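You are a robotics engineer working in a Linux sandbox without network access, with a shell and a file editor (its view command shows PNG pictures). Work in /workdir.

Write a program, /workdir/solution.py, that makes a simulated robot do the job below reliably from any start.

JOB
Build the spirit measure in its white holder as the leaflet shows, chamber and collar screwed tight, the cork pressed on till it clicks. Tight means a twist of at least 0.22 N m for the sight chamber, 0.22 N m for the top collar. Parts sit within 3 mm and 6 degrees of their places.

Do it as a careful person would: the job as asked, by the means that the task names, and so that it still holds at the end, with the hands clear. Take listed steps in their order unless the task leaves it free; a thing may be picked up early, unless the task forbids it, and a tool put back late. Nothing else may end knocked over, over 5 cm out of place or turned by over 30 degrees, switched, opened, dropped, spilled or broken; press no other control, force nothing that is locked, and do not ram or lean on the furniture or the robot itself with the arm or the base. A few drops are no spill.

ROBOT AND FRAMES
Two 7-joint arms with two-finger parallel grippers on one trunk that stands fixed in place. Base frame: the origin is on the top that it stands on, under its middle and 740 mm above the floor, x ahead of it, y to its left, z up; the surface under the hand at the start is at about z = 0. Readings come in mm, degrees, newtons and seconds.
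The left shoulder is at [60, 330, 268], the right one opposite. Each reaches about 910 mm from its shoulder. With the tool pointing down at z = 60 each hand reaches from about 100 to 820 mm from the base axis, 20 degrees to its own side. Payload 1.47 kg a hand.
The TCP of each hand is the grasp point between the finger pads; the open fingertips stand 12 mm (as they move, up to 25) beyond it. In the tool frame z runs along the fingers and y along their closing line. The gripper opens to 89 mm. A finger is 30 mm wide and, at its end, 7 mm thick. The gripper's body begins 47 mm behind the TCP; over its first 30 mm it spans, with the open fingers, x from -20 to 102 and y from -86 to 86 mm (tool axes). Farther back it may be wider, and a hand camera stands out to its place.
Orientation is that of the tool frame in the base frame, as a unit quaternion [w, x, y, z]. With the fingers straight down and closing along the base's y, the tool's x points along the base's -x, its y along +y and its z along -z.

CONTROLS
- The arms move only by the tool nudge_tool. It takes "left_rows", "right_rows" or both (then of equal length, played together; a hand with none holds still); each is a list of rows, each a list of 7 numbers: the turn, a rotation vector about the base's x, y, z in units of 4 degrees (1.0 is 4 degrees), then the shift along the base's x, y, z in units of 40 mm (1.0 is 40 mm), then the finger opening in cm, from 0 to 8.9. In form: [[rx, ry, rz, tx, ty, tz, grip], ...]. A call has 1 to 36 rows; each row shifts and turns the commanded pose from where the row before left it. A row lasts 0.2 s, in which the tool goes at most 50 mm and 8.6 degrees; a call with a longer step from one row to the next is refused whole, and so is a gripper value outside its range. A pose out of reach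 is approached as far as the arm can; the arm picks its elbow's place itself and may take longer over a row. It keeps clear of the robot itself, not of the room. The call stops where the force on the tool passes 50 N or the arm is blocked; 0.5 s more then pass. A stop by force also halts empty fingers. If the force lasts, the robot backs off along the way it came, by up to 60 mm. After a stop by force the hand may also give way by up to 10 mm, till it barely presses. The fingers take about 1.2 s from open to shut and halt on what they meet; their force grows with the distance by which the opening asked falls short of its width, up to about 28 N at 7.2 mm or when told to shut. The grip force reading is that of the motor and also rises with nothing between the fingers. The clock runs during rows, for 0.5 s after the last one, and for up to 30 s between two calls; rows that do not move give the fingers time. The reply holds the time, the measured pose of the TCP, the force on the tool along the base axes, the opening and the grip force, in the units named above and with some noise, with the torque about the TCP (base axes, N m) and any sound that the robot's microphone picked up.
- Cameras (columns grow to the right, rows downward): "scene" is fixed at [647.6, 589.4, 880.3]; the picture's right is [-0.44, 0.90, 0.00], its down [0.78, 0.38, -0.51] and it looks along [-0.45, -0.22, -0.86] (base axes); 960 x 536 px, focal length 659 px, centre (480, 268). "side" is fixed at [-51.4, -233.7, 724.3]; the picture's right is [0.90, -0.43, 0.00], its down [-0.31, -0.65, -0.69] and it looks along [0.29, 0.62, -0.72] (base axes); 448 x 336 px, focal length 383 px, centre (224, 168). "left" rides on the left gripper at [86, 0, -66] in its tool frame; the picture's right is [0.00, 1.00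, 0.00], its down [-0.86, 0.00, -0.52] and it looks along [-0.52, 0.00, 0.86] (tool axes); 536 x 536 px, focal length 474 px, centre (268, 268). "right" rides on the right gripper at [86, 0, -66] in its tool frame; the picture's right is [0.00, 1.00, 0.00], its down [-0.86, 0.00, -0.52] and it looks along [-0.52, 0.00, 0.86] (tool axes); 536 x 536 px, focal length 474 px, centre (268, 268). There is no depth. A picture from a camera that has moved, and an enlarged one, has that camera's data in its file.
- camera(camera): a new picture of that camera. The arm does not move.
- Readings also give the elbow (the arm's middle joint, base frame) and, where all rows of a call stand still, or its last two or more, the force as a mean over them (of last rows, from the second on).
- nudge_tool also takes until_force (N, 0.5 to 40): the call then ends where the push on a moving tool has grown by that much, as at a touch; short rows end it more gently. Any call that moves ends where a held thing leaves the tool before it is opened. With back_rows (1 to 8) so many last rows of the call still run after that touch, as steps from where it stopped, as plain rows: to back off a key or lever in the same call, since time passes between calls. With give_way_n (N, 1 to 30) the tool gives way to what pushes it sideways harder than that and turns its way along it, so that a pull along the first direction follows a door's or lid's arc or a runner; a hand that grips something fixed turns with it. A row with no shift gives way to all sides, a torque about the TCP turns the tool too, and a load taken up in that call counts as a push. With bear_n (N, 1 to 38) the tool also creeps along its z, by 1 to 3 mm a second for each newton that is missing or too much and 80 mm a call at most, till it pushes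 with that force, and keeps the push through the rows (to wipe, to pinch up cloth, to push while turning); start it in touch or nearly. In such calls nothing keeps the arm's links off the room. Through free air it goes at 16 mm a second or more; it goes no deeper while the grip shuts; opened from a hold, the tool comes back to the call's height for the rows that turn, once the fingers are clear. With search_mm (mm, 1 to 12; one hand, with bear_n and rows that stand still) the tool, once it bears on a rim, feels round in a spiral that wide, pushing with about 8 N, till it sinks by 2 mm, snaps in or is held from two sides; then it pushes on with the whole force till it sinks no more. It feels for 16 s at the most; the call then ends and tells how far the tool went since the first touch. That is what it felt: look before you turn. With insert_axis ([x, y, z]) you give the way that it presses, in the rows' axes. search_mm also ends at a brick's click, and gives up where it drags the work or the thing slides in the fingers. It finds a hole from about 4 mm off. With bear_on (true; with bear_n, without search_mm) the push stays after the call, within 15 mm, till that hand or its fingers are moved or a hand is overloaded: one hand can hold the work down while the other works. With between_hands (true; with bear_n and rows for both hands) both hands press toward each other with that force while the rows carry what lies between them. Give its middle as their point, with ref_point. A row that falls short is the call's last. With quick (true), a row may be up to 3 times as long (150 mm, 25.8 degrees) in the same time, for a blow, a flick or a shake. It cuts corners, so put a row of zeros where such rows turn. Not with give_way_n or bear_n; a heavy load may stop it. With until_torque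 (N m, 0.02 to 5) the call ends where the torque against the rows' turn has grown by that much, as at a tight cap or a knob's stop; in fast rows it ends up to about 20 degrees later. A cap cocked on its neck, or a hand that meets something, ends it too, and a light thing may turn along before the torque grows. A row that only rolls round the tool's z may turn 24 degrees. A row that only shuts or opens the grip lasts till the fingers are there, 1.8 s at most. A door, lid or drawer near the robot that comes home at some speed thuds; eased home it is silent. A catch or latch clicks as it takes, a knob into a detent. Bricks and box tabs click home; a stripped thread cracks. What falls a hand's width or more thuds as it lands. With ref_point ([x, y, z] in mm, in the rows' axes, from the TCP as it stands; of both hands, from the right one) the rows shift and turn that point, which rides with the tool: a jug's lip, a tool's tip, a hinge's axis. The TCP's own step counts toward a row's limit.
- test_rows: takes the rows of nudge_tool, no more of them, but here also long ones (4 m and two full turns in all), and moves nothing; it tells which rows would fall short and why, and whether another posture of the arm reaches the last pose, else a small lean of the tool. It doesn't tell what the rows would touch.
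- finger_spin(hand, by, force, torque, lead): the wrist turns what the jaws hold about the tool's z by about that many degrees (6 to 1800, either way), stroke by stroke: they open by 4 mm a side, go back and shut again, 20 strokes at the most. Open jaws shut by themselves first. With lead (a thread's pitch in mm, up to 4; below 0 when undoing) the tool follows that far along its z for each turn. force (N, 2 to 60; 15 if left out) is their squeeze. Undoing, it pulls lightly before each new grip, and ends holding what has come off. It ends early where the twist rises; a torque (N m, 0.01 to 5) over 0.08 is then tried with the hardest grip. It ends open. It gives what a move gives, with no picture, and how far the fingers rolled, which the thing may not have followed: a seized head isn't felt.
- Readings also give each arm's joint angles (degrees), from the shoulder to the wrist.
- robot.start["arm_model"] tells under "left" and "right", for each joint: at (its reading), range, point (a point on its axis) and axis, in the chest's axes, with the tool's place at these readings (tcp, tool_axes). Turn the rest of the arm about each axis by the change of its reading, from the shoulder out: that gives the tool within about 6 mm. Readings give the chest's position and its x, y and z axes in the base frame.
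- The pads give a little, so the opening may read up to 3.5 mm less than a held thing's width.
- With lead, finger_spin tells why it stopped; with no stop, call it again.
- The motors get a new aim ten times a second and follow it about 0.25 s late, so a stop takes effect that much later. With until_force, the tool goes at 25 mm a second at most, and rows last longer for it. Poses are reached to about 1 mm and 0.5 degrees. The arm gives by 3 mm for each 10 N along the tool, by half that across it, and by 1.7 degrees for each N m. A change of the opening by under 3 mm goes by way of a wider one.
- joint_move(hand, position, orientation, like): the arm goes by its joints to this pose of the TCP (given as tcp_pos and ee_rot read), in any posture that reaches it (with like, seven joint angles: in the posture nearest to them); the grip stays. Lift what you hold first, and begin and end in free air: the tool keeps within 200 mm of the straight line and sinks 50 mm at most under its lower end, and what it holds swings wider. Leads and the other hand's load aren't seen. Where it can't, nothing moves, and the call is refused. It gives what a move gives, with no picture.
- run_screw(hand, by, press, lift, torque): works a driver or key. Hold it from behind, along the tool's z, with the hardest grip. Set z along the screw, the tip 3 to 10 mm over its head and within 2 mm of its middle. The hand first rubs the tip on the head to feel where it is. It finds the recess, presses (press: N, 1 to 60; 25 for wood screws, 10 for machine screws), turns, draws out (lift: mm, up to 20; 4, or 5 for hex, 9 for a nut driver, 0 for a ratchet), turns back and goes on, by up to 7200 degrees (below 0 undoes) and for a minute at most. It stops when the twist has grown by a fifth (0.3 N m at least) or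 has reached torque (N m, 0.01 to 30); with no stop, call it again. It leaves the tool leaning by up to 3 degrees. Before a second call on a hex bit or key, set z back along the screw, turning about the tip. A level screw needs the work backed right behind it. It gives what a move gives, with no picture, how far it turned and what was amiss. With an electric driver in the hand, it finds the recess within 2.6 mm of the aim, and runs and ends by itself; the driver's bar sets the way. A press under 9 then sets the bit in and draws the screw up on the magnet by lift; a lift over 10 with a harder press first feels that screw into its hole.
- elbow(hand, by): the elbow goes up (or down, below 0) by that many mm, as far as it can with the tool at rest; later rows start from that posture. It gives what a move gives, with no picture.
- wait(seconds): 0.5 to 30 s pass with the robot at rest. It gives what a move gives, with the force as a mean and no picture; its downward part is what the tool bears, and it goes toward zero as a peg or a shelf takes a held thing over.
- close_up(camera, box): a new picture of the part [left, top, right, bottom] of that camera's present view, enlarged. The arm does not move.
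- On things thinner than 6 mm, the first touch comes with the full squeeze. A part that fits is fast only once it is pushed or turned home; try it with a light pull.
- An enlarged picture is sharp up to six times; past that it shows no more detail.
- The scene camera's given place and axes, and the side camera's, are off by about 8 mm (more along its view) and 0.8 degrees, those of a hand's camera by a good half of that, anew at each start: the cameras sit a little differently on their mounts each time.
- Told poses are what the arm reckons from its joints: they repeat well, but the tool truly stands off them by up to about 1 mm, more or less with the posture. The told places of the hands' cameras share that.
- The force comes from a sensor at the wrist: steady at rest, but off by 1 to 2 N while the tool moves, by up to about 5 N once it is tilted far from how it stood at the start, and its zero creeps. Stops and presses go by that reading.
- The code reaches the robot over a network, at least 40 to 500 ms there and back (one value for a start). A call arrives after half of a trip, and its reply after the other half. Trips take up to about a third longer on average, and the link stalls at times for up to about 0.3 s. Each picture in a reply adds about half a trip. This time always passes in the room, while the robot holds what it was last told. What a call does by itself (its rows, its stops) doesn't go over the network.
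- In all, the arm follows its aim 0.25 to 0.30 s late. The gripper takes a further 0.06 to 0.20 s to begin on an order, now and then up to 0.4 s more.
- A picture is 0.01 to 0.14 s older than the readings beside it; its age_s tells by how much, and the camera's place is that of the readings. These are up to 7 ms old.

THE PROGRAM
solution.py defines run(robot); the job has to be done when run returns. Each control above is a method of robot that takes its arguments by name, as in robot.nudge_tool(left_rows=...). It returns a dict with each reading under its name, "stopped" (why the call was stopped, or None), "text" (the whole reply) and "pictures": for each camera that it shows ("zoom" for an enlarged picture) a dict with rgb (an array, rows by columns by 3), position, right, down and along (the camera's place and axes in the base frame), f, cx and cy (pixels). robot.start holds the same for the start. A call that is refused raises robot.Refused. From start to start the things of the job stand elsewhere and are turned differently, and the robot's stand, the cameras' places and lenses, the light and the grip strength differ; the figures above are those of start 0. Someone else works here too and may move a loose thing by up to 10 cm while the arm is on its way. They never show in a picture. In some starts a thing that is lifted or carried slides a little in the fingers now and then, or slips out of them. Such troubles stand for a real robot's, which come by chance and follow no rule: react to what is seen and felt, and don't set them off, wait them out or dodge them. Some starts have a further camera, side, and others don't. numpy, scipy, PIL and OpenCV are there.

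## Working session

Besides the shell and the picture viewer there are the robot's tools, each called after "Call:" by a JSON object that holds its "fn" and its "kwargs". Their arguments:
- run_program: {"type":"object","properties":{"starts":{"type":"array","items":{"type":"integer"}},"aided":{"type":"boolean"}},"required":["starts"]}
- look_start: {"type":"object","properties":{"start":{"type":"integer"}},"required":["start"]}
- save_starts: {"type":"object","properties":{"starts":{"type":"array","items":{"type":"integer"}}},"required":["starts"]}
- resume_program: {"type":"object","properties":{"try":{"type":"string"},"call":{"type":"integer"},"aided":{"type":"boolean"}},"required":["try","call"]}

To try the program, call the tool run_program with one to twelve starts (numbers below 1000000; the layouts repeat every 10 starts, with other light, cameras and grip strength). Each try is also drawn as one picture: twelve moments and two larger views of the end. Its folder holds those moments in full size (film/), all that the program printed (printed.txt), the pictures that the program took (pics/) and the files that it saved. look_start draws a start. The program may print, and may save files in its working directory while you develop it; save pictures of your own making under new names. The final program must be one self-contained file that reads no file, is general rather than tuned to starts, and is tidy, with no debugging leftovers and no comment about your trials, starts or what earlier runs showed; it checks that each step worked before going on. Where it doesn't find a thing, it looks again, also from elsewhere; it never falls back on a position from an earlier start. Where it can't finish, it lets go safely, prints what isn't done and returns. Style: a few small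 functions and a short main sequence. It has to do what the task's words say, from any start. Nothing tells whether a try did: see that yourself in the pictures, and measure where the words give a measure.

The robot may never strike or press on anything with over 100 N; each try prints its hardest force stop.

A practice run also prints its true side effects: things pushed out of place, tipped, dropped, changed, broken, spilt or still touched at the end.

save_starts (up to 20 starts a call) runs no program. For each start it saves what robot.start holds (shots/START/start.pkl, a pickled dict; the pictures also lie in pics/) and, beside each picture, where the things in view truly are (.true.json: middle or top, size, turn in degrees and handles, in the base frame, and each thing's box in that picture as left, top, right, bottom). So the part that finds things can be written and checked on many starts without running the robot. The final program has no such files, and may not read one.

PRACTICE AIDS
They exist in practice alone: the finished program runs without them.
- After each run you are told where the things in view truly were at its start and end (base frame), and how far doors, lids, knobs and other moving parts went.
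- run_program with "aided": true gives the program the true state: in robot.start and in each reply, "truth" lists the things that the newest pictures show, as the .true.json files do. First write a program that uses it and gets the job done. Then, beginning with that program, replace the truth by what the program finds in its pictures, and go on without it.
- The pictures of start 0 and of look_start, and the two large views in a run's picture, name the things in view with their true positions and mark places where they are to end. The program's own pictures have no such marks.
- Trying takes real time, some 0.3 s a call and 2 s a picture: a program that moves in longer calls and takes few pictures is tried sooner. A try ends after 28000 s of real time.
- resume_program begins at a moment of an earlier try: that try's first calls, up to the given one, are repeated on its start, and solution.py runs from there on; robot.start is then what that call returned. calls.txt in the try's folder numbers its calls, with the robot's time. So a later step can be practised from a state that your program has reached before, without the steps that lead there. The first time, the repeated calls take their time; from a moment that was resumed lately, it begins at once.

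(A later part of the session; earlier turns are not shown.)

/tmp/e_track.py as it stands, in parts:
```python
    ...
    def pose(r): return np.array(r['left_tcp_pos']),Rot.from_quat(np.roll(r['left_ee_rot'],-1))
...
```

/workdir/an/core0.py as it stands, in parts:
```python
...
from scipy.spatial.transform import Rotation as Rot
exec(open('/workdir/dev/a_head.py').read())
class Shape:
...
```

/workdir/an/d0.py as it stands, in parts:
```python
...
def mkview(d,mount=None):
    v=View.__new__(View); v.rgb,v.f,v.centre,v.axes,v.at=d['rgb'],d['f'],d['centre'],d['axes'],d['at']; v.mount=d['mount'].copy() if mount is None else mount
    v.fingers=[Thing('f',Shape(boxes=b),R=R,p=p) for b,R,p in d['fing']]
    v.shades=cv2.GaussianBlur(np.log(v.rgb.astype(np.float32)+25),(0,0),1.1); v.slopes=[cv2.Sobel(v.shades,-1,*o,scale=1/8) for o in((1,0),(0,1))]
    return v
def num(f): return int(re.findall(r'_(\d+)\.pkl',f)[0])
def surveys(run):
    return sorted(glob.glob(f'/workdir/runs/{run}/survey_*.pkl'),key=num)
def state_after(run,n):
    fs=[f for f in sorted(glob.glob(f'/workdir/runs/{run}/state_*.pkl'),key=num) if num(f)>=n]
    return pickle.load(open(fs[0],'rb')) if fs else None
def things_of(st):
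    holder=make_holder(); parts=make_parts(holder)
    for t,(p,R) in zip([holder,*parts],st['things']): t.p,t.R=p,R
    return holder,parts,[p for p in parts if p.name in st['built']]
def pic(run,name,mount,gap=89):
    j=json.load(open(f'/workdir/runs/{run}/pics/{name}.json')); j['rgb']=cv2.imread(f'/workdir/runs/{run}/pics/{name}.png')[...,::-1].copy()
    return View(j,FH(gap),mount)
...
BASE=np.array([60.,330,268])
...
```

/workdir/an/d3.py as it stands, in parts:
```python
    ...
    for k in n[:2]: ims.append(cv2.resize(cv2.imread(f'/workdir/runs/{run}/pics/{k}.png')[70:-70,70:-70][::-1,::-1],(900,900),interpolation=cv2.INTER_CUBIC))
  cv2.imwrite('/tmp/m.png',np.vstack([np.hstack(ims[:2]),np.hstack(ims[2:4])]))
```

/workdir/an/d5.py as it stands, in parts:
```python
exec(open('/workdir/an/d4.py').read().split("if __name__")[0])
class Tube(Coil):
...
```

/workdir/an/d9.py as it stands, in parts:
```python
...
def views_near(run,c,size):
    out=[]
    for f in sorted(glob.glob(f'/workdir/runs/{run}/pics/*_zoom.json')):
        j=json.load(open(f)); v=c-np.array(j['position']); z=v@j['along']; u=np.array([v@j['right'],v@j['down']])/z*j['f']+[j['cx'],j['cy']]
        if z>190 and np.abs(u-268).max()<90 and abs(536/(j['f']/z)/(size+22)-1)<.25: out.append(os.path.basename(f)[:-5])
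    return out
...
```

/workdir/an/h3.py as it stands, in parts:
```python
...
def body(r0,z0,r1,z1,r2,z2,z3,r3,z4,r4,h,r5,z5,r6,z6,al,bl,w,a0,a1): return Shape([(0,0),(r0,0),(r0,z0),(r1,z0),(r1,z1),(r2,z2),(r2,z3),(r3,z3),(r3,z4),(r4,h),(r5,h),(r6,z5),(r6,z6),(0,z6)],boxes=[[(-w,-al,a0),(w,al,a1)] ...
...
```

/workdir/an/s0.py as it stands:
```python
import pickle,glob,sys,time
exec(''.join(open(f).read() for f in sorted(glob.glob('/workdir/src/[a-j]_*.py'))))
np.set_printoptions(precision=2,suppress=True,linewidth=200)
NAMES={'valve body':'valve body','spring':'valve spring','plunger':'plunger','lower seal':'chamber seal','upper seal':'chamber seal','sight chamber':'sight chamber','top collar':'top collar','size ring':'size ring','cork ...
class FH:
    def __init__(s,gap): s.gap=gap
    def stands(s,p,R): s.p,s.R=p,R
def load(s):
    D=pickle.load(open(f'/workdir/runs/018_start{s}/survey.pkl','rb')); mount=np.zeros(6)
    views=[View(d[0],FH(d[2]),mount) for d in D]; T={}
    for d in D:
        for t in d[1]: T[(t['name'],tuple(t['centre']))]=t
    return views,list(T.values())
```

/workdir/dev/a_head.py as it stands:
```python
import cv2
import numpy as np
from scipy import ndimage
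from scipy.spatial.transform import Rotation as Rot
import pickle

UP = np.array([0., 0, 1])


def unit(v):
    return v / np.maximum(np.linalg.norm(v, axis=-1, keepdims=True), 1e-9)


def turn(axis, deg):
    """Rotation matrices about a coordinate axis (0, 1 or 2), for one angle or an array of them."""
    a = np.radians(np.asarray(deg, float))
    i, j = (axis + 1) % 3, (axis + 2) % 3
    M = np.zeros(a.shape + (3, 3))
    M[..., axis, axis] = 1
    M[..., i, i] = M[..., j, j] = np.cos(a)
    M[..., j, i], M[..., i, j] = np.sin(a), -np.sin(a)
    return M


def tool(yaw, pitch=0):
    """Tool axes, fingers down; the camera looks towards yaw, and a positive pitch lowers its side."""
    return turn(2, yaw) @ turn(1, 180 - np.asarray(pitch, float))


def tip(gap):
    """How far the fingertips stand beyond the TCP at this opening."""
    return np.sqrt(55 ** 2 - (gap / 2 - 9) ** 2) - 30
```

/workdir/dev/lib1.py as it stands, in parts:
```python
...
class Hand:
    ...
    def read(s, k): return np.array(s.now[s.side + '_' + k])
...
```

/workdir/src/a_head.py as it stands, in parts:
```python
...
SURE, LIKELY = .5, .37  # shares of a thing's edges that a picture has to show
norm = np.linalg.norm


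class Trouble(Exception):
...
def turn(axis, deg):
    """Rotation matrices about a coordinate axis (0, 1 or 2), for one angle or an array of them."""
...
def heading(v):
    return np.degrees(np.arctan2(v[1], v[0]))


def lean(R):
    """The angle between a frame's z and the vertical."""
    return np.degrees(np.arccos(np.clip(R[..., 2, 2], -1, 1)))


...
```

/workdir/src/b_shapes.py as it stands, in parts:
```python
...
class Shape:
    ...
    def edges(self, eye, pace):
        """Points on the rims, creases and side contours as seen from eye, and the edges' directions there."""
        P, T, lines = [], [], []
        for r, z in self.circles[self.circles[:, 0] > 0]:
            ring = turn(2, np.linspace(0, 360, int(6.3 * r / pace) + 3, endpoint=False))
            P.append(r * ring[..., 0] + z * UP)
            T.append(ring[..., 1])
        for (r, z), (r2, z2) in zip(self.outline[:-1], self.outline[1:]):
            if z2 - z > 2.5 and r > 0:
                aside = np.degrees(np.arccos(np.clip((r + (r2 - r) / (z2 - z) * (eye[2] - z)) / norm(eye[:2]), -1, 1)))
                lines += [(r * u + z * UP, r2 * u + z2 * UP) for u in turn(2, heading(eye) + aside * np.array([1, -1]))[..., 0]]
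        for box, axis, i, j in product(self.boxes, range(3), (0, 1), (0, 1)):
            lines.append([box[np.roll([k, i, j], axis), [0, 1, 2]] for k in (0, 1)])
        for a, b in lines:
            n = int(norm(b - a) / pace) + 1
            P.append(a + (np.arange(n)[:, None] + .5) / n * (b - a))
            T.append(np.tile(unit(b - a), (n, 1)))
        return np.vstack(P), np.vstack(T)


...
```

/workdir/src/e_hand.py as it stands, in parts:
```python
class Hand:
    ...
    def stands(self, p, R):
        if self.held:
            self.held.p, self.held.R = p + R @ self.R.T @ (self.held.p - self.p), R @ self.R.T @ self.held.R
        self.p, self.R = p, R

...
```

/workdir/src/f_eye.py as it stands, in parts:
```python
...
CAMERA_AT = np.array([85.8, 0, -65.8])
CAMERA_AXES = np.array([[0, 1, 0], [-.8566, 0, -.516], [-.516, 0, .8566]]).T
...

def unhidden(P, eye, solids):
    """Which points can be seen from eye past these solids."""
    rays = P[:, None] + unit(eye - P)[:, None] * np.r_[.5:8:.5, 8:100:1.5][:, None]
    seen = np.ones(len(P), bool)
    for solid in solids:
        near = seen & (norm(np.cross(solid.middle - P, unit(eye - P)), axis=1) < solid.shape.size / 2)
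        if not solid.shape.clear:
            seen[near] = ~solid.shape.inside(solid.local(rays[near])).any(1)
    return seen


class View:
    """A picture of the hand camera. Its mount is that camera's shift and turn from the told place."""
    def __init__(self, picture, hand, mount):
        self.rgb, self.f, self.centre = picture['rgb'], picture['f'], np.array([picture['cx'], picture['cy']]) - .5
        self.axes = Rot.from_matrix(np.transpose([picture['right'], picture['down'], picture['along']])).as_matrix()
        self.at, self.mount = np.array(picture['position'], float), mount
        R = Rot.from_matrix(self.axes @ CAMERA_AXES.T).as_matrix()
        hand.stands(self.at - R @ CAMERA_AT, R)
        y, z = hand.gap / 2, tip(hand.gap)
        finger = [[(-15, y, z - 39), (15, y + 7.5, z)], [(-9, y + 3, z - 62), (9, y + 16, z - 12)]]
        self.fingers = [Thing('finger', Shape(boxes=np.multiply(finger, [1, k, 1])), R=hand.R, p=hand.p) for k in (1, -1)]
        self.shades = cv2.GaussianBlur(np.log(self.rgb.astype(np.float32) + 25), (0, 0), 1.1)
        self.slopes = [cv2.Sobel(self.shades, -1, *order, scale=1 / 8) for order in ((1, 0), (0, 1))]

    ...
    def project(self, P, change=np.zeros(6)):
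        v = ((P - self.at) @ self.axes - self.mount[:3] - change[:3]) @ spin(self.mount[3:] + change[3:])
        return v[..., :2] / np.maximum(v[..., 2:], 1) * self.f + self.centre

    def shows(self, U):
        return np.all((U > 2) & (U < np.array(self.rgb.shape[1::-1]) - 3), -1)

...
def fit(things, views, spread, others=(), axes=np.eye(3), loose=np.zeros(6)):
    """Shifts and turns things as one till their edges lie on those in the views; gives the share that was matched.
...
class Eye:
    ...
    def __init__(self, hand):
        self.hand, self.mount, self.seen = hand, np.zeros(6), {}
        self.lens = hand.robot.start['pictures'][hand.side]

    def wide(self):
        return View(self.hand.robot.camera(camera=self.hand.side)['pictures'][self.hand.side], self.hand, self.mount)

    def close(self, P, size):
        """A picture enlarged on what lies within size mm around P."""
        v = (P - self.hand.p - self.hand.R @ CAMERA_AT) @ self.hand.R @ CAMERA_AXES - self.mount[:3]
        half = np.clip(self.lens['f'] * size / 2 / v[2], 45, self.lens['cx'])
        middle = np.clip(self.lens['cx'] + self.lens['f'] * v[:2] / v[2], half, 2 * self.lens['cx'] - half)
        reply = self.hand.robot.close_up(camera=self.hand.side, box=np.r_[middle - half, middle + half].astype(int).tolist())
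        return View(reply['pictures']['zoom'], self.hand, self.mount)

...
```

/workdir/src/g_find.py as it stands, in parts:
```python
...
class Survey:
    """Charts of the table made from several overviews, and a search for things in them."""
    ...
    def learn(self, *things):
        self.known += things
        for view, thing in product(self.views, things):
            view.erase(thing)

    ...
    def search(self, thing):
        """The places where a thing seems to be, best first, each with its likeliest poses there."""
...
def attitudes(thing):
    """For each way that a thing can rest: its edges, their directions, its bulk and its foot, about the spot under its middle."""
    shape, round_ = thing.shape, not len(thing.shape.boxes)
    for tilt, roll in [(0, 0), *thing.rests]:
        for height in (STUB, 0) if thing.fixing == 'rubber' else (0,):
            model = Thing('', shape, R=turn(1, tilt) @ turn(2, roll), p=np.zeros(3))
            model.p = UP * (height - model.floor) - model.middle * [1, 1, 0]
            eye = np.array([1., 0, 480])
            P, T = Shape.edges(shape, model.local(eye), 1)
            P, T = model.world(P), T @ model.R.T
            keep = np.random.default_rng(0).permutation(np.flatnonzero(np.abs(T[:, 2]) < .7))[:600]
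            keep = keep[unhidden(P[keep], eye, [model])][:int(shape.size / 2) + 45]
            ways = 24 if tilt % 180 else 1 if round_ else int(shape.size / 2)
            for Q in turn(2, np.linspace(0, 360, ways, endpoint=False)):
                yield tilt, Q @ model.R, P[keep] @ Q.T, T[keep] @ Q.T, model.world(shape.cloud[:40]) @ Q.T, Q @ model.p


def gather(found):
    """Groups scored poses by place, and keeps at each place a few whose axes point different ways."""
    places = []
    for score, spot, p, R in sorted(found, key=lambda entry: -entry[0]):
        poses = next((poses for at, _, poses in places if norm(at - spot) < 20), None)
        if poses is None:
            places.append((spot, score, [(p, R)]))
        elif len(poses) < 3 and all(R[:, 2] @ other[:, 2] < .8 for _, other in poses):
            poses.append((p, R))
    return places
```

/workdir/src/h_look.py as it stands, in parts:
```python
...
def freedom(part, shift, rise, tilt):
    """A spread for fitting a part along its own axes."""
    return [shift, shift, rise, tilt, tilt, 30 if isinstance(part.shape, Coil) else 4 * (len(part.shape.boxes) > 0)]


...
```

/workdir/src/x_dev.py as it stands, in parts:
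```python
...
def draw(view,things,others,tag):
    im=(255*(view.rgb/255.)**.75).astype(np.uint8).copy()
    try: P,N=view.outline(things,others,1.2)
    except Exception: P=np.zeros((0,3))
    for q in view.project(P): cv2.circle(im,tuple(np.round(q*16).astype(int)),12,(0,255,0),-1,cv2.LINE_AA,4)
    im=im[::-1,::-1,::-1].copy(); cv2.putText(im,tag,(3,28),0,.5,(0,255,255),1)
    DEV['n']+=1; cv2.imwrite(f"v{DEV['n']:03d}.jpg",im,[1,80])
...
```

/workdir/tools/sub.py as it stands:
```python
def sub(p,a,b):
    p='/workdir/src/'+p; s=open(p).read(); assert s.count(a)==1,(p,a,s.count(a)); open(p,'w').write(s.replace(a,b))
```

Call:
{"fn": "resume_program", "kwargs": {"try": "032_start104", "call": 560, "aided": true}}

```text
start 104: the program ran to its end; ended at 1086 s after 29 calls; force stops 0; side effects: valve body is still touched; picture: runs/034_start104/film.png
truly, at the start (base frame, mm): valve body middle [94.0, 223.0, 30.0], turned 82.0 degrees; valve spring middle [225.0, 561.0, 13.0], turned -162.0 degrees; plunger middle [364.0, 549.0, 25.0], turned -43.0 degrees; chamber seal middle [306.0, 497.0, 21.0], turned 8.0 degrees; chamber seal middle [318.0, 418.0, 21.0], turned 8.0 degrees; size ring middle [425.0, 280.0, 6.0], turned 66.0 degrees; sight chamber middle [368.0, 191.0, 34.0], turned 141.0 degrees; top collar middle [249.0, 122.0, 27.0], turned 150.0 degrees; bottle cork middle [208.0, 301.0, 13.0], turned -6.0 degrees; drying board middle [352.0, 463.0, 16.0], turned -82.0 degrees; divider middle [380.0, 645.0, 34.0], turned 180.0 degrees; measure leaflet middle [593.0, 321.0, 133.0], turned -91.0 degrees; shaker mat middle [255.0, -65.0, 3.0], turned -90.0 degrees; divider rest middle [380.0, 645.0, 10.0], turned 180.0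 degrees; shaker leaflet middle [559.0, -280.0, 133.0], turned -90.0 degrees; straw cup middle [513.0, 650.0, 35.0], turned 0.0 degrees
truly, at the end (base frame, mm): valve body middle [312.0, 301.0, 49.0], turned -90.0 degrees; plunger middle [364.0, 549.0, 25.0], turned -43.0 degrees; chamber seal middle [306.0, 497.0, 21.0], turned 8.0 degrees; chamber seal middle [318.0, 418.0, 21.0], turned 8.0 degrees; size ring middle [425.0, 280.0, 6.0], turned 66.0 degrees; sight chamber middle [368.0, 191.0, 34.0], turned 141.0 degrees; top collar middle [249.0, 122.0, 27.0], turned 150.0 degrees; bottle cork middle [208.0, 301.0, 13.0], turned -6.0 degrees; drying board middle [352.0, 463.0, 16.0], turned -82.0 degrees; measure leaflet middle [607.0, 312.0, 133.0], turned -89.0 degrees; grip block middle [335.0, -480.0, 61.0], turned -90.0 degrees; divider middle [380.0, 645.0, 34.0], turned 180.0 degrees; divider rest middle [380.0, 645.0, 10.0], turned 180.0 degrees; mixing ball middle [335.0, -558.0, 26.0], turned 0.0 degrees; shaker mat middle [255.0, -65.0, 3.0], turned -90.0 degrees; shaker tray middle [285.0, -480.0, 7.0], turned -90.0 degrees
```

```bash
cd /workdir && awk '/^PUT_ON/{c=1} c' runs/034_start104/log.txt | cut -c1-190 | head -50
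```

```text
PUT_ON valve body call 12 t=1066 real=83
    #13 1068s joint  p=[306.  302.1 154.7] lean=0 yaw=-148 gap=28.8 g=27.3 F=[-0.1  0.6 -1. ] q=[  6 -43   0 165   0  58  38]   
    #14 1070s joint  p=[307.3 301.6 115.1] lean=0 yaw=-148 gap=28.8 g=27.1 F=[ 0.1  0.3 -0.9] q=[  6 -37   0 169   0  48  38]   
  FIT check_grip valve body v3 m=0.65 p=[306.9 301.1  47.7] d=[-0.8  0.2 -0.1] lean=0.8 yaw=-3 ERR=[ 0.5  0.1 -0.3] tilt=1
  SLID valve body [0.9 0.2 2.1] 0.8
    #17 1073s nudge 4 p=[307.2 300.8  94. ] lean=1 yaw=-146 gap=28.8 g=27.5 F=[ 0.4  0.4 -1.2]    
      glide to [306.7  301.04  93.78] aim-p before [-1.31 -0.7   0.01] err [ 0.5  -0.24  0.22] [-0.1  -0.39 -0.15] held [306.86 300.3   27.12]
  FIT check_grip valve body v4 m=0.64 p=[307.8 301.2  26.8] d=[-0.  0. -0.] lean=0.4 yaw=-0 ERR=[ 0.1  0.2 -0.1] tilt=0
  FIT sight_base holder v5 m=0.66 p=[305.6 300.7  -0.2] d=[-0.3 -0.2 -0.2] lean=0.2 yaw=-0 
    #19 1074s nudge 4 p=[306.4 301.2  89.6] lean=1 yaw=-145 gap=28.8 g=27.7 F=[ 0.1  0.5 -0.7]    
      glide to [306.36 301.09  89.8 ] aim-p before [-1.6  -0.72  0.06] err [ 0.04  0.11 -0.2 ] [-0.01 -0.19  0.17] held [305.82 300.79  22.7 ]
    #20 1076s nudge 4 p=[307.4 300.6  87.1] lean=1 yaw=-145 gap=28.8 g=27.3 F=[0.5 0.2 0. ]  stopped in row 2 (left hand): the force on the tool changed by as much as was asked; the c  
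      glide to [306.36 301.09  85.14] aim-p before [-0.04 -0.11  0.2 ] err [ 1.04 -0.49  1.96] [-0.09 -0.33  0.06] held [306.99 300.1   20.2 ]
    #21 1077s nudge 4 p=[305.9 301.6  93.9] lean=1 yaw=-145 gap=28.8 g=27.7 F=[ 0.2  0.2 -0.9]    
      glide to [306.36 301.09  93.8 ] aim-p before [0. 0. 0.] err [-0.46  0.51  0.1 ] [0.21 0.24 0.06] held [304.82 301.45  27.  ]
  FIT check_grip valve body v6 m=0.64 p=[306.1 302.1  26.7] d=[-0.  0.  0.] lean=0.6 yaw=-0 ERR=[ 0.6 -0.1 -0.3] tilt=0
  FIT sight_base holder v7 m=0.69 p=[305.7 300.5  -0.1] d=[ 0.1 -0.3 -0.1] lean=0.3 yaw=0 
    #23 1079s nudge 4 p=[306.  301.6  89.5] lean=1 yaw=-145 gap=28.8 g=27.5 F=[ 0.5  0.7 -1.1]    
      glide to [306.47 300.98  89.83] aim-p before [-0.81 -1.17  0.19] err [-0.47  0.62 -0.33] [ 0.35  0.29 -0.06] held [304.81 301.56  22.57]
    #24 1080s nudge 4 p=[306.3 301.1  86. ] lean=1 yaw=-145 gap=28.8 g=27.1 F=[ 0.4 -0.2 -0.1]    
      glide to [306.47 300.98  85.5 ] aim-p before [ 0.47 -0.62  0.33] err [-0.17  0.12  0.5 ] [ 0.13  0.22 -0.06] held [305.19 300.8   19.07]
    #25 1081s nudge 4 p=[306.2 301.   85.9] lean=1 yaw=-145 gap=28.8 g=27.6 F=[0.  0.2 0.2]  stopped in row 3 (left hand): the force on the tool changed by as much as was asked; the c  
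      glide to [306.47 300.98  70.55] aim-p before [ 0.17 -0.12 -0.5 ] err [-0.27  0.02 15.35] [ 0.24  0.25 -0.06] held [305.05 300.83  18.97]
    #26 1082s nudge 4 p=[306.2 301.   94.1] lean=1 yaw=-145 gap=28.8 g=27.3 F=[ 0.3  0.6 -0.8]    
      glide to [306.47 300.98  93.83] aim-p before [0. 0. 0.] err [-0.27  0.02  0.27] [ 0.01 -0.18 -0.07] held [305.56 300.57  27.17]
  FIT check_grip valve body v8 m=0.64 p=[306.6 301.4  27. ] d=[ 0. -0.  0.] lean=1.4 yaw=0 ERR=[-0.1  0.5  0. ] tilt=0
  FIT sight_base holder v9 m=0.69 p=[305.5 300.6  -0.2] d=[-0.2  0.1 -0.2] lean=0.4 yaw=0 
    #28 1084s nudge 4 p=[305.4 301.5  90. ] lean=1 yaw=-145 gap=28.8 g=27.0 F=[ 0.3  0.6 -0.7]    
      glide to [306.17 301.04  89.74] aim-p before [-0.69 -0.94 -0.01] err [-0.77  0.46  0.26] [-0.2  -0.16  0.02] held [304.8  300.88  23.16]
    #29 1086s nudge 4 p=[305.9 300.9  85.6] lean=1 yaw=-145 gap=28.8 g=27.2 F=[0.1 0.1 0.2]  stopped in row 2 (left hand): the force on the tool changed by as much as was asked; the c  
      glide to [306.17 301.04  84.73] aim-p before [ 0.77 -0.46 -0.26] err [-0.27 -0.14  0.87] [ 0.02 -0.09  0.02] held [305.22 300.54  18.76]
  TROUBLE in put_on: the valve body does not go onto the holder
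  TROUBLE in add: the valve body does not go onto the holder
Traceback (most recent call last):
  File "solution.py", line 1364, in run
    try: experiment(robot)
         ~~~~~~~~~~^^^^^^^
  File "solution.py", line 1375, in experiment
    add(eye,parts[0],built); built.append(parts[0]); add(eye,parts[1],built)
    ~~~^^^^^^^^^^^^^^^^^^^^
  File "solution.py", line 1332, in g
    try: r=f(*a,**k)
           ~^^^^^^^^
  File "solution.py", line 1194, in add
    put_on(eye, part, built)
    ~~~~~~^^^^^^^^^^^^^^^^^^
  File "solution.py", line 1332, in g
    try: r=f(*a,**k)
           ~^^^^^^^^
  File "solution.py", line 1151, in put_on
```

```bash
cd /workdir && cat > an/camat.py <<'EOF'
import pickle,glob,numpy as np
from scipy.spatial.transform import Rotation as Rot
np.set_printoptions(precision=3,suppress=True,linewidth=200)
A0=np.array([[0, 1, 0], [-.8566, 0, -.516], [-.516, 0, .8566]]).T
for f in sorted(glob.glob('shots/*/start.pkl'),key=lambda s:int(s.split('/')[1]))[:24]:
    s=pickle.load(open(f,'rb')); P=s['pictures']['left']; R=Rot.from_quat(np.roll(s['left_ee_rot'],-1)).as_matrix()
    A=R.T@np.transpose([P['right'],P['down'],P['along']])
    print(f.split('/')[1],R.T@(np.array(P['position'])-s['left_tcp_pos']),Rot.from_matrix(A@A0.T).as_rotvec(degrees=True),P['f'],P['cx'],P['position'],s['left_ee_rot'],P['right'])
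EOF
python3 an/camat.py
```

```text
0 [ 87.1    -0.274 -65.7  ] [-0.022  0.021 -0.046] 473.9 268.0 [-18.7 730.3 380.5] [0.0, 0.001, 1.0, 0.0] [0.001 1.    0.   ]
1 [ 85.9  -0.5 -65.7] [-0.085 -0.095 -0.017] 473.9 268.0 [-18.3 729.8 331.5] [0.0, 0.0, 1.0, 0.0] [-0.     1.     0.002]
2 [ 86.031  -0.4   -65.528] [ 0.023 -0.135  0.009] 473.9 268.0 [-17.9 730.4 408.6] [-0.001, 0.0, 1.0, 0.0] [ 0.  1. -0.]
3 [ 87.2    -0.074 -65.7  ] [-0.036 -0.162 -0.066] 473.9 268.0 [276.3 503.  388.5] [0.0, 0.001, 1.0, 0.0] [0.001 1.    0.001]
4 [ 85.9     0.631 -65.699] [ 0.041 -0.094 -0.011] 473.9 268.0 [-17.4 731.3 345.2] [0.0, 0.0, 1.0, 0.001] [-0.     1.     0.001]
5 [ 86.268   0.573 -65.773] [ 0.075 -0.047  0.012] 473.9 268.0 [-17.8 730.7 354.8] [0.001, -0.001, 1.0, 0.0] [-0.002  1.    -0.001]
6 [ 87.1   0.5 -65.7] [-0.105  0.021 -0.023] 473.9 268.0 [-18.6 730.9 395. ] [0.0, 0.0, 1.0, 0.0] [-0.     1.     0.002]
7 [ 85.8   0.1 -65.7] [ 0.005 -0.121  0.038] 473.9 268.0 [-17.3 730.3 415.6] [0.0, 0.0, 1.0, 0.0] [ 0.001  1.    -0.   ]
8 [ 87.3  -0.5 -65.9] [-0.028 -0.021  0.026] 473.9 268.0 [-18.8 729.8 390.4] [0.0, 0.0, 1.0, 0.0] [0.001 1.    0.001]
9 [ 86.8   0.6 -65.5] [-0.014 -0.075  0.002] 473.9 268.0 [-18.3 731.1 411.3] [0.0, 0.0, 1.0, 0.0] [0. 1. 0.]
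10 [ 86.271  -0.617 -65.77 ] [-0.104 -0.032  0.008] 473.9 268.0 [-18.2 730.  415.5] [0.001, -0.002, 1.0, -0.002] [-0.004  1.    -0.002]
11 [ 86.397   1.008 -65.497] [ 0.058 -0.046  0.08 ] 473.9 268.0 [-18.3 730.8 416. ] [0.0, -0.002, 1.0, 0.002] [-0.003  1.     0.003]
12 [ 86.6   0.4 -65.9] [-0.011 -0.139 -0.126] 473.9 268.0 [-18.6 731.  416.1] [0.0, 0.0, 1.0, 0.0] [-0.002  1.     0.   ]
13 [ 86.069  -0.369 -65.773] [ 0.034 -0.045 -0.025] 473.9 268.0 [295.  514.8 358.2] [0.001, 0.0, 1.0, 0.001] [-0.001  1.     0.001]
14 [ 86.57   -0.827 -65.873] [ 0.055 -0.111  0.042] 473.9 268.0 [277.9 526.3 395.3] [0.001, -0.001, 1.0, 0.0] [-0.001  1.    -0.001]
15 [ 87.001   0.326 -65.7  ] [-0.064 -0.08  -0.055] 473.9 268.0 [-18.4 731.1 352.9] [0.0, 0.001, 1.0, 0.0] [0.001 1.    0.001]
16 [ 86.7   0.4 -65.6] [-0.013 -0.054 -0.053] 473.9 268.0 [-18.3 730.9 373. ] [0.0, 0.0, 1.0, 0.0] [-0.001  1.     0.   ]
17 [ 87.3     0.331 -65.499] [ 0.08  -0.154  0.024] 473.9 268.0 [-18.6 730.4 416.4] [0.0, 0.0, 1.0, 0.001] [0.    1.    0.001]
18 [ 86.101   0.428 -65.8  ] [-0.045  0.029 -0.01 ] 473.9 268.0 [-17.6 731.3 415.6] [0.0, 0.001, 1.0, 0.0] [0.002 1.    0.001]
19 [ 86.2    -0.431 -65.599] [ 0.012 -0.116  0.011] 473.9 268.0 [300.4 489.2 380.5] [0.0, 0.0, 1.0, -0.001] [ 0.     1.    -0.002]
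20 [ 87.      0.269 -65.401] [ 0.103 -0.067 -0.051] 473.9 268.0 [-18.9 730.4 311.6] [0.0, 0.0, 1.0, -0.001] [-0.001  1.    -0.004]
21 [ 86.9   0.4 -65.8] [-0.088 -0.062  0.025] 473.9 268.0 [-18.3 730.9 324.9] [0.0, 0.0, 1.0, 0.0] [0.    1.    0.002]
22 [ 86.499  -0.573 -66.   ] [-0.015 -0.008 -0.031] 473.9 268.0 [-17.8 730.  385.5] [0.0, 0.001, 1.0, 0.0] [0.001 1.    0.   ]
23 [ 87.099  -0.643 -65.401] [ 0.    -0.181  0.048] 473.9 268.0 [327.9 487.4 383.4] [0.0, 0.001, 1.0, 0.001] [0.003 1.    0.002]
```

```bash
cd /workdir && cat an/d0.py an/d4.py; grep -n "CAMERA_AT\|View(" src/*.py an/d0.py | cut -c1-160
```

```text
exec(open('/workdir/an/s0.py').read())
import os,re,json,resource
def mkview(d,mount=None):
    v=View.__new__(View); v.rgb,v.f,v.centre,v.axes,v.at=d['rgb'],d['f'],d['centre'],d['axes'],d['at']; v.mount=d['mount'].copy() if mount is None else mount
    v.fingers=[Thing('f',Shape(boxes=b),R=R,p=p) for b,R,p in d['fing']]
    v.shades=cv2.GaussianBlur(np.log(v.rgb.astype(np.float32)+25),(0,0),1.1); v.slopes=[cv2.Sobel(v.shades,-1,*o,scale=1/8) for o in((1,0),(0,1))]
    return v
def num(f): return int(re.findall(r'_(\d+)\.pkl',f)[0])
def surveys(run):
    return sorted(glob.glob(f'/workdir/runs/{run}/survey_*.pkl'),key=num)
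def state_after(run,n):
    fs=[f for f in sorted(glob.glob(f'/workdir/runs/{run}/state_*.pkl'),key=num) if num(f)>=n]
    return pickle.load(open(fs[0],'rb')) if fs else None
def things_of(st):
    holder=make_holder(); parts=make_parts(holder)
    for t,(p,R) in zip([holder,*parts],st['things']): t.p,t.R=p,R
    return holder,parts,[p for p in parts if p.name in st['built']]
def pic(run,name,mount,gap=89):
    j=json.load(open(f'/workdir/runs/{run}/pics/{name}.json')); j['rgb']=cv2.imread(f'/workdir/runs/{run}/pics/{name}.png')[...,::-1].copy()
    return View(j,FH(gap),mount)
def draw(view,things,others=(),tag=''):
    im=(255*(view.rgb/255.)**.75).astype(np.uint8).copy()
    P,N=view.outline(things,others,1.2)
    for q in view.project(P): cv2.circle(im,tuple(np.round(q*16).astype(int)),12,(0,255,0),-1,cv2.LINE_AA,4)
    im=im[::-1,::-1,::-1].copy(); cv2.putText(im,tag,(3,28),0,.5,(0,255,255),1); return im
BASE=np.array([60.,330,268])
class FakeRobot:
    def __init__(s): s.start=pickle.load(open('/workdir/shots/0/start.pkl','rb'))
def scene(run,call):
    st=pickle.load(open(f'/workdir/runs/{run}/state_{call}.pkl','rb')); holder,parts,built=things_of(st); room=Room([holder,*parts])
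    room.inland=np.float64(st['inland']); room.bare=st['bare']; hand=Hand(FakeRobot(),'left',room); eye=Eye(hand); eye.mount[:]=st['mount']
    return eye,holder,parts,built
exec(open('/workdir/an/d0.py').read())
ORDER=lambda parts:sorted(parts,key=lambda part:-abs(part.tint[1])-part.shape.size/1000)
def evaluate(run,only=None,show=True):
    prev={}; out=[]
    for f in surveys(run):
        D=pickle.load(open(f,'rb')); st=state_after(run,num(f))
        if st is None: break
        views=[mkview(d,st['mount']) for d in D['views']]; key=lambda v:tuple(np.round(v.at/20))
        pairs=[(v,next((o.shades for o in prev.values() if norm(o.at-v.at)<3 and norm(o.axes-v.axes)<.02),v.shades)) for v in views]
        prev.update({key(v):v for v in views})
        t0=time.time(); S=Survey(pairs,BASE); holder,parts,built=things_of(st); S.learn(holder,*built); line=[]
        for part in ORDER(parts):
            if part in built: continue
            T=[np.array(t['centre']) for t in D['truth'] if t['name']==NAMES[part.name]]
            if T and T[0][2]<45 and (only is None or part.name in only):
                r=S.search(part); hit=[i for i,p in enumerate(r) if min(norm((p[0]-c)[:2]) for c in T)<20]
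                miss=[p for i,p in enumerate(r) if i not in hit]+[(np.zeros(3),0)]
                line.append(f"{part.name[:5]} {hit[0] if hit else '-'} {r[hit[0]][1] if hit else 0:.2f}/{miss[0][1]:.2f}"+(f"{miss[0][0][:2].astype(int)}" if only else ''))
                out.append((part.name,S,r,hit,part,T))
            if part.p is not None and (not T or min(norm((part.middle-c)[:2]) for c in T)<15): S.learn(part)
        print(run,num(f),' | '.join(line),f'{time.time()-t0:.0f}s',flush=True)
        if not show: return out
if __name__=='__main__':
    for run in sys.argv[2:]: evaluate(run,None if sys.argv[1]=='all' else sys.argv[1].split(','))
    print(resource.getrusage(0).ru_maxrss/1e3)
src/f_eye.py:4:CAMERA_AT = np.array([85.8, 0, -65.8])
src/f_eye.py:33:        hand.stands(self.at - R @ CAMERA_AT, R)
src/f_eye.py:130:        return View(self.hand.robot.camera(camera=self.hand.side)['pictures'][self.hand.side], self.hand, self.mount)
src/f_eye.py:134:        v = (P - self.hand.p - self.hand.R @ CAMERA_AT) @ self.hand.R @ CAMERA_AXES - self.mount[:3]
src/f_eye.py:138:        return View(reply['pictures']['zoom'], self.hand, self.mount)
src/f_eye.py:142:        lines = thing.middle + np.linspace(.25, 1, 16)[:, None, None] * np.reshape([p + R @ CAMERA_AT - thing.middle for p, R in poses], (-1, 3
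src/f_eye.py:147:        return P - R @ (CAMERA_AT + distance * CAMERA_AXES[:, 2]), R
an/d0.py:20:    return View(j,FH(gap),mount)
```

```bash
cd /workdir && cat an/s0.py; cat > an/d10.py <<'EOF'
exec(open('/workdir/an/d4.py').read().replace("if __name__=='__main__'","if 0"))
run='032_start104'; prev={}; ims=[]
for f in surveys(run):
    D=pickle.load(open(f,'rb')); st=state_after(run,num(f))
    views=[mkview(d,st['mount']) for d in D['views']]; key=lambda v:tuple(np.round(v.at/20))
    pairs=[(v,next((o.shades for o in prev.values() if norm(o.at-v.at)<3 and norm(o.axes-v.axes)<.02),v.shades)) for v in views]
    prev.update({key(v):v for v in views})
    T=[t for t in D['truth'] if t['name']=='valve body'][0]
    if T['tilt']<10: continue
    S=Survey(pairs,BASE); holder,parts,built=things_of(st); S.learn(holder,*[p for p in parts[1:] if p.p is not None]); body=parts[0]
    r=S.search(body); print(num(f),T)
    for spot,sc,poses in r[:4]: print('  ',spot,round(sc,2),[(int(lean(R)),int(heading(R[:,2])),int(heading(R[:,0]))) for p,R in poses])
    body.p,body.R=r[0][2][0]; c=np.array(T['centre'])
    for v in views:
        u=v.project(c)
        if v.shows(u[None])[0] and 45<u.min() and u.max()<490:
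            im=draw(v,[body]); u=(535-u).astype(int); ims.append(cv2.resize(im[u[1]-45:u[1]+45,u[0]-45:u[0]+45],None,fx=3,fy=3,interpolation=cv2.INTER_CUBIC))
while len(ims)%6: ims.append(ims[0]*0)
cv2.imwrite('/tmp/m.png',np.vstack([np.hstack(ims[i:i+6]) for i in range(0,len(ims),6)]))
EOF
OMP_NUM_THREADS=1 python3 an/d10.py
```

```text
import pickle,glob,sys,time
exec(''.join(open(f).read() for f in sorted(glob.glob('/workdir/src/[a-j]_*.py'))))
np.set_printoptions(precision=2,suppress=True,linewidth=200)
NAMES={'valve body':'valve body','spring':'valve spring','plunger':'plunger','lower seal':'chamber seal','upper seal':'chamber seal','sight chamber':'sight chamber','top collar':'top collar','size ring':'size ring','cork':'bottle cork'}
class FH:
    def __init__(s,gap): s.gap=gap
    def stands(s,p,R): s.p,s.R=p,R
def load(s):
    D=pickle.load(open(f'/workdir/runs/018_start{s}/survey.pkl','rb')); mount=np.zeros(6)
    views=[View(d[0],FH(d[2]),mount) for d in D]; T={}
    for d in D:
        for t in d[1]: T[(t['name'],tuple(t['centre']))]=t
    return views,list(T.values())
132 {'name': 'valve body', 'centre': [149.0, 185.0, 25.0], 'size': [78.0, 51.0, 60.0], 'yaw': 80.0, 'tilt': 76, 'foot_top_z': [-14.0, 63.0]}
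   [150. 176.   0.] 0.53 [(103, 0, -105), (0, 0, 14), (103, 90, -164)]
   [134. 188.   0.] 0.48 [(0, 0, 0), (103, 105, -149), (103, -59, 45)]
   [174. 176.   0.] 0.44 [(0, 0, 119), (103, 75, -179), (76, -75, 104)]
   [162. 192.   0.] 0.44 [(103, -14, -120), (0, 0, 105), (76, -90, 89)]
198 {'name': 'valve body', 'centre': [149.0, 185.0, 25.0], 'size': [78.0, 51.0, 60.0], 'yaw': 80.0, 'tilt': 76, 'foot_top_z': [-14.0, 63.0]}
   [152. 186.   0.] 0.26 [(76, -14, 164), (0, 0, 82), (103, 14, 120)]
   [310. 366.   6.] 0.2 [(0, 0, 119), (103, -105, 149), (76, 75, -105)]
   [308. 346.   6.] 0.2 [(103, -75, 179), (76, 90, -90), (103, 180, 74)]
   [302. 298.   6.] 0.2 [(0, 0, 59), (103, 165, 59), (103, 0, 105)]
365 {'name': 'valve body', 'centre': [374.0, 12.0, 25.0], 'size': [78.0, 51.0, 60.0], 'yaw': 20.0, 'tilt': 76, 'foot_top_z': [-11.0, 60.0]}
   [370.  10.   0.] 0.53 [(103, -59, 45), (0, 0, -59), (103, 180, 74)]
   [386.  22.   0.] 0.48 [(103, -90, 164), (0, 0, 135), (76, 45, -135)]
   [368. -10.   0.] 0.45 [(0, 0, -37), (103, 0, 105), (76, 180, 0)]
   [350.  20.   0.] 0.44 [(0, 0, -82), (103, -59, 45), (103, 29, 135)]
434 {'name': 'valve body', 'centre': [374.0, 12.0, 25.0], 'size': [78.0, 51.0, 60.0], 'yaw': 20.0, 'tilt': 76, 'foot_top_z': [-11.0, 60.0]}
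   [376.  14.   0.] 0.55 [(76, -75, 104), (103, 0, 105), (0, 0, -90)]
   [370.  -6.   0.] 0.5 [(0, 0, 0), (103, -165, 89), (103, 0, -105)]
   [356.  10.   0.] 0.49 [(0, 0, -37), (103, -90, 164), (103, -150, 104)]
   [392.   2.   0.] 0.48 [(0, 0, 119), (76, -45, 134), (103, 180, -74)]
```

View /tmp/m.png

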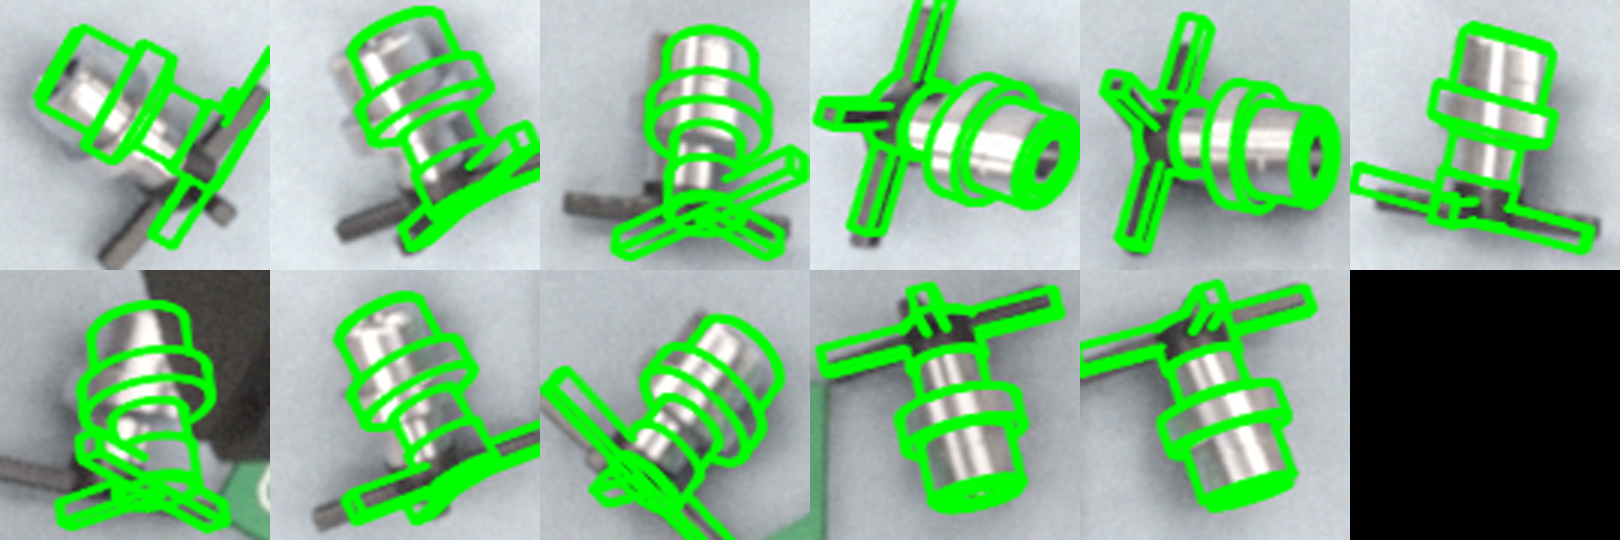

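```bash
cd /workdir && cp -r src old/src_v3 && cat tools/sub.py && python3 - <<'EOF'
exec(open('tools/sub.py').read())
sub('g_find.py',"ways = 24 if tilt % 180 else 1 if round_ else int(shape.size / 2)","ways = 1 if round_ and tilt % 180 == 0 else max(24, int(shape.size / 2))")
sub('g_find.py',"elif len(poses) < 3 and all(R[:, 2] @ other[:, 2] < .8 for _, other in poses):","elif len(poses) < 4 and all(R[:, 2] @ other[:, 2] < .92 for _, other in poses):")
# camera offset per start
sub('f_eye.py',"CAMERA_AT = np.array([85.8, 0, -65.8])\n","")
sub('f_eye.py','''def unhidden(P, eye, solids):''','''def tool_axes(picture):
    """The axes of the tool whose camera took this picture."""
    return Rot.from_matrix(np.transpose([picture['right'], picture['down'], picture['along']]) @ CAMERA_AXES.T).as_matrix()


def unhidden(P, eye, solids):''')
sub('f_eye.py','''        self.axes = Rot.from_matrix(np.transpose([picture['right'], picture['down'], picture['along']])).as_matrix()
        self.at, self.mount = np.array(picture['position'], float), mount
        R = Rot.from_matrix(self.axes @ CAMERA_AXES.T).as_matrix()
        hand.stands(self.at - R @ CAMERA_AT, R)
''','''        self.at, self.axes, self.mount = np.array(picture['position'], float), hand.R @ CAMERA_AXES, mount
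''')
sub('f_eye.py','''        self.lens = hand.robot.start['pictures'][hand.side]

    def wide(self):
        return View(self.hand.robot.camera(camera=self.hand.side)['pictures'][self.hand.side], self.hand, self.mount)
''','''        self.lens = hand.robot.start['pictures'][hand.side]
        self.place = (self.lens['position'] - hand.p) @ tool_axes(self.lens)

    def view(self, picture):
        """Takes a picture in, and from it the tool's present pose."""
        R = tool_axes(picture)
        self.hand.stands(picture['position'] - R @ self.place, R)
        return View(picture, self.hand, self.mount)

    def wide(self):
        return self.view(self.hand.robot.camera(camera=self.hand.side)['pictures'][self.hand.side])
''')
sub('f_eye.py',"self.hand.R @ CAMERA_AT) @","self.hand.R @ self.place) @")
sub('f_eye.py',"return View(reply['pictures']['zoom'], self.hand, self.mount)","return self.view(reply['pictures']['zoom'])")
sub('f_eye.py',"p + R @ CAMERA_AT - thing.middle","p + R @ self.place - thing.middle")
sub('f_eye.py',"R @ (CAMERA_AT + distance","R @ (self.place + distance")
EOF
python3 - <<'EOF'
import numpy as np
A=np.array([[0, 1, 0], [-.8566, 0, -.516], [-.516, 0, .8566]]).T; print(A.T@A, np.degrees(np.arctan2(.516,.8566)))
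EOF
OMP_NUM_THREADS=1 python3 an/d10.py
```

```text
def sub(p,a,b):
    p='/workdir/src/'+p; s=open(p).read(); assert s.count(a)==1,(p,a,s.count(a)); open(p,'w').write(s.replace(a,b))
[[1.00000000e+00 0.00000000e+00 0.00000000e+00]
 [0.00000000e+00 1.00001956e+00 2.73509215e-17]
 [0.00000000e+00 2.73509215e-17 1.00001956e+00]] 31.063982283220682
132 {'name': 'valve body', 'centre': [149.0, 185.0, 25.0], 'size': [78.0, 51.0, 60.0], 'yaw': 80.0, 'tilt': 76, 'foot_top_z': [-14.0, 63.0]}
   [150. 184.   0.] 0.57 [(76, -7, 172), (103, 0, -105), (0, 0, 14), (103, 90, -164)]
   [148. 162.   0.] 0.45 [(103, 0, 105), (0, 0, 112), (103, -90, 15), (103, 29, 135)]
   [130. 180.   0.] 0.45 [(0, 0, -97), (103, -75, 30), (76, 90, -90), (103, 0, 105)]
   [174. 176.   0.] 0.44 [(0, 0, 119), (103, -82, 22), (103, 75, -179), (103, 127, -127)]
198 {'name': 'valve body', 'centre': [149.0, 185.0, 25.0], 'size': [78.0, 51.0, 60.0], 'yaw': 80.0, 'tilt': 76, 'foot_top_z': [-14.0, 63.0]}
   [150. 184.   0.] 0.29 [(76, -7, 172), (103, 0, -105), (0, 0, 82), (103, -30, -135)]
   [310. 366.   6.] 0.2 [(0, 0, 119), (103, -67, -172), (103, -105, 149), (76, 75, -105)]
   [308. 346.   6.] 0.2 [(103, -75, 179), (76, 97, -82), (103, 172, 67), (103, -22, -127)]
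   [302. 298.   6.] 0.2 [(0, 0, 59), (103, 165, 59), (103, 0, 105), (103, -112, 142)]
365 {'name': 'valve body', 'centre': [374.0, 12.0, 25.0], 'size': [78.0, 51.0, 60.0], 'yaw': 20.0, 'tilt': 76, 'foot_top_z': [-11.0, 60.0]}
   [370.  10.   0.] 0.53 [(103, -59, 45), (76, -75, 104), (103, -90, 164), (0, 0, -59)]
   [386.  22.   0.] 0.48 [(103, -90, 164), (0, 0, 135), (76, 45, -135), (103, 7, 112)]
   [368. -10.   0.] 0.45 [(0, 0, -37), (76, -172, 7), (103, 7, 112), (103, -142, 112)]
   [350.  20.   0.] 0.44 [(0, 0, -82), (103, -82, 172), (103, 29, 135), (76, 22, -157)]
434 {'name': 'valve body', 'centre': [374.0, 12.0, 25.0], 'size': [78.0, 51.0, 60.0], 'yaw': 20.0, 'tilt': 76, 'foot_top_z': [-11.0, 60.0]}
   [376.  14.   0.] 0.55 [(76, -75, 104), (103, -59, 45), (103, -90, 164), (103, 0, 105)]
   [370.  -6.   0.] 0.5 [(0, 0, 0), (103, -165, 89), (103, -82, 172), (103, 7, 112)]
   [356.  10.   0.] 0.49 [(0, 0, -37), (103, -90, 164), (103, -150, 104), (103, -52, 52)]
   [392.   2.   0.] 0.48 [(0, 0, 119), (76, -142, 37), (76, -45, 134), (103, 180, -74)]
```

```bash
cd /workdir && cat an/d9.py; ls runs/032_start113/pics | head -30; head -30 runs/032_start113/calls.txt | cut -c1-150
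```

```text
exec(open('/workdir/an/d0.py').read())
def views_near(run,c,size):
    out=[]
    for f in sorted(glob.glob(f'/workdir/runs/{run}/pics/*_zoom.json')):
        j=json.load(open(f)); v=c-np.array(j['position']); z=v@j['along']; u=np.array([v@j['right'],v@j['down']])/z*j['f']+[j['cx'],j['cy']]
        if z>190 and np.abs(u-268).max()<90 and abs(536/(j['f']/z)/(size+22)-1)<.25: out.append(os.path.basename(f)[:-5])
    return out
for run in sys.argv[1:]:
    f=surveys(run)[0]; D=pickle.load(open(f,'rb')); st=state_after(run,num(f)); holder,parts,_=things_of(st); line=[]
    for part in parts:
        T=[np.array(t['centre']) for t in D['truth'] if t['name']==NAMES[part.name]]
        if part.p is None:
            part.p,part.R=T[0]-[0,0,part.shape.height/2],np.eye(3)
        names=views_near(run,part.middle,part.shape.size)[:2]
        if len(names)<2: continue
        views=[pic(run,n,st['mount'].copy()) for n in names]; p0=part.p
        m=best_fit(part,[(part.p+[1,-1,0],part.R)],views,[holder],freedom(part,3,3,5))
        c=part.world((part.shape.rims.max(0)+part.shape.rims.min(0))/2); e=min((c-t for t in T),key=norm)
        line.append(f'{part.name[:5]} {m:.2f} {np.round(e,1)}')
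    print(run,' | '.join(line),flush=True)
000_left.json
000_left.png
000_right.json
000_right.png
000_scene.json
000_scene.png
000_side.json
000_side.png
005_left.json
005_left.png
007_left.json
007_left.png
009_left.json
009_left.png
013_left.json
013_left.png
016_left.json
016_left.png
019_left.json
019_left.png
022_left.json
022_left.png
026_left.json
026_left.png
031_left.json
031_left.png
035_left.json
035_left.png
039_zoom.json
039_zoom.png
1 1.8 s joint_move
2 4.3 s joint_move
3 6.2 s joint_move
4 6.2 s camera
5 7.8 s joint_move
6 7.9 s camera
7 9.5 s joint_move
8 9.5 s camera
9 11.6 s joint_move
10 12.8 s joint_move
11 12.8 s camera
12 14.9 s joint_move
13 16.2 s joint_move
14 16.2 s camera
15 18.6 s joint_move
16 18.6 s camera
17 20.7 s joint_move
18 21.9 s joint_move
19 22.0 s camera
20 24.1 s joint_move
21 25.3 s joint_move
22 25.3 s camera
23 28.4 s joint_move
24 31.1 s joint_move
25 33.8 s joint_move
26 33.9 s camera
27 35.3 s joint_move
28 37.4 s joint_move
29 37.4 s camera
30 44.9 s joint_move
```

```bash
cd /workdir && python3 - <<'EOF'
s=open('an/d0.py').read()
s=s.replace("    return View(j,FH(gap),mount)","    h=FH(gap); R=tool_axes(j); h.stands(j['position']-R@[86.5,0,-65.7],R)\n    return View(j,h,mount)")
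open('an/d0.py','w').write(s)
exec(open('tools/sub.py').read())
sub('b_shapes.py',"""            lines.append([box[np.roll([k, i, j], axis), [0, 1, 2]] for k in (0, 1)])
""","""            lines += [[box[np.roll([k, i, j], axis), [0, 1, 2]] for k in (0, 1)]] * (WB if len(self.outline) else 1)
""")
sub('a_head.py',"norm = np.linalg.norm\n","norm = np.linalg.norm\nWB = 1\n")
EOF
cat > an/d11.py <<'EOF'
exec(open('/workdir/an/d9.py').read().split('for run in sys.argv')[0])
for run in sys.argv[1:]:
    f=surveys(run)[0]; D=pickle.load(open(f,'rb')); st=state_after(run,num(f))
    if st is None: continue
    holder,parts,_=things_of(st); part=parts[0]
    if part.p is None: continue
    names=views_near(run,part.middle,part.shape.size)[:2]
    if len(names)<2: continue
    views=[pic(run,n,st['mount'].copy()) for n in names]; p0,R0=part.p,part.R; line=[]
    for WB in (1,2,4):
        ms=[]
        for roll in (0,180,90):
            part.p,part.R=p0+[.7,-.7,0],R0@turn(2,roll); ms.append(fit([part],views,freedom(part,1.5,1.5,2.5),[holder],part.R))
        line.append(f'{ms[0]:.2f} {ms[0]-ms[1]:+.3f} {ms[0]-ms[2]:+.3f}')
    print(run,' | '.join(line),flush=True)
EOF
OMP_NUM_THREADS=1 python3 an/d11.py $(ls runs | grep -E '^03[0-2]')
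```

```text
030_start3 0.62 +0.008 +0.047 | 0.61 +0.029 +0.079 | 0.61 +0.049 +0.117
030_start4 0.71 +0.051 +0.103 | 0.71 +0.073 +0.154 | 0.72 +0.105 +0.215
030_start5 0.68 +0.037 +0.084 | 0.67 +0.055 +0.128 | 0.66 +0.076 +0.169
030_start6 0.63 +0.048 +0.091 | 0.63 +0.077 +0.159 | 0.63 +0.105 +0.219
030_start7 0.71 +0.040 +0.105 | 0.72 +0.057 +0.167 | 0.73 +0.081 +0.241
030_start8 0.66 +0.023 +0.079 | 0.66 +0.031 +0.128 | 0.66 +0.045 +0.191
030_start9 0.66 +0.014 +0.055 | 0.66 +0.037 +0.095 | 0.66 +0.070 +0.146
031_start100 0.67 +0.032 +0.079 | 0.68 +0.053 +0.130 | 0.69 +0.070 +0.191
031_start101 0.64 +0.015 +0.082 | 0.65 +0.018 +0.128 | 0.66 +0.035 +0.188
031_start102 0.65 +0.054 +0.089 | 0.65 +0.096 +0.153 | 0.65 +0.142 +0.213
031_start103 0.63 +0.015 +0.038 | 0.62 +0.033 +0.072 | 0.62 +0.068 +0.114
031_start106 0.60 +0.032 +0.088 | 0.62 +0.057 +0.142 | 0.64 +0.083 +0.207
031_start107 0.70 +0.037 +0.109 | 0.71 +0.063 +0.173 | 0.73 +0.087 +0.245
032_start104 0.64 +0.034 +0.070 | 0.66 +0.057 +0.120 | 0.68 +0.087 +0.182
032_start105 0.63 +0.018 +0.072 | 0.63 +0.028 +0.112 | 0.63 +0.050 +0.160
032_start108 0.61 +0.006 +0.078 | 0.60 -0.005 +0.120 | 0.61 -0.005 +0.153
032_start109 0.67 +0.013 +0.060 | 0.66 +0.041 +0.104 | 0.67 +0.086 +0.164
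032_start113 0.62 +0.025 +0.060 | 0.62 +0.044 +0.096 | 0.62 +0.071 +0.140
```

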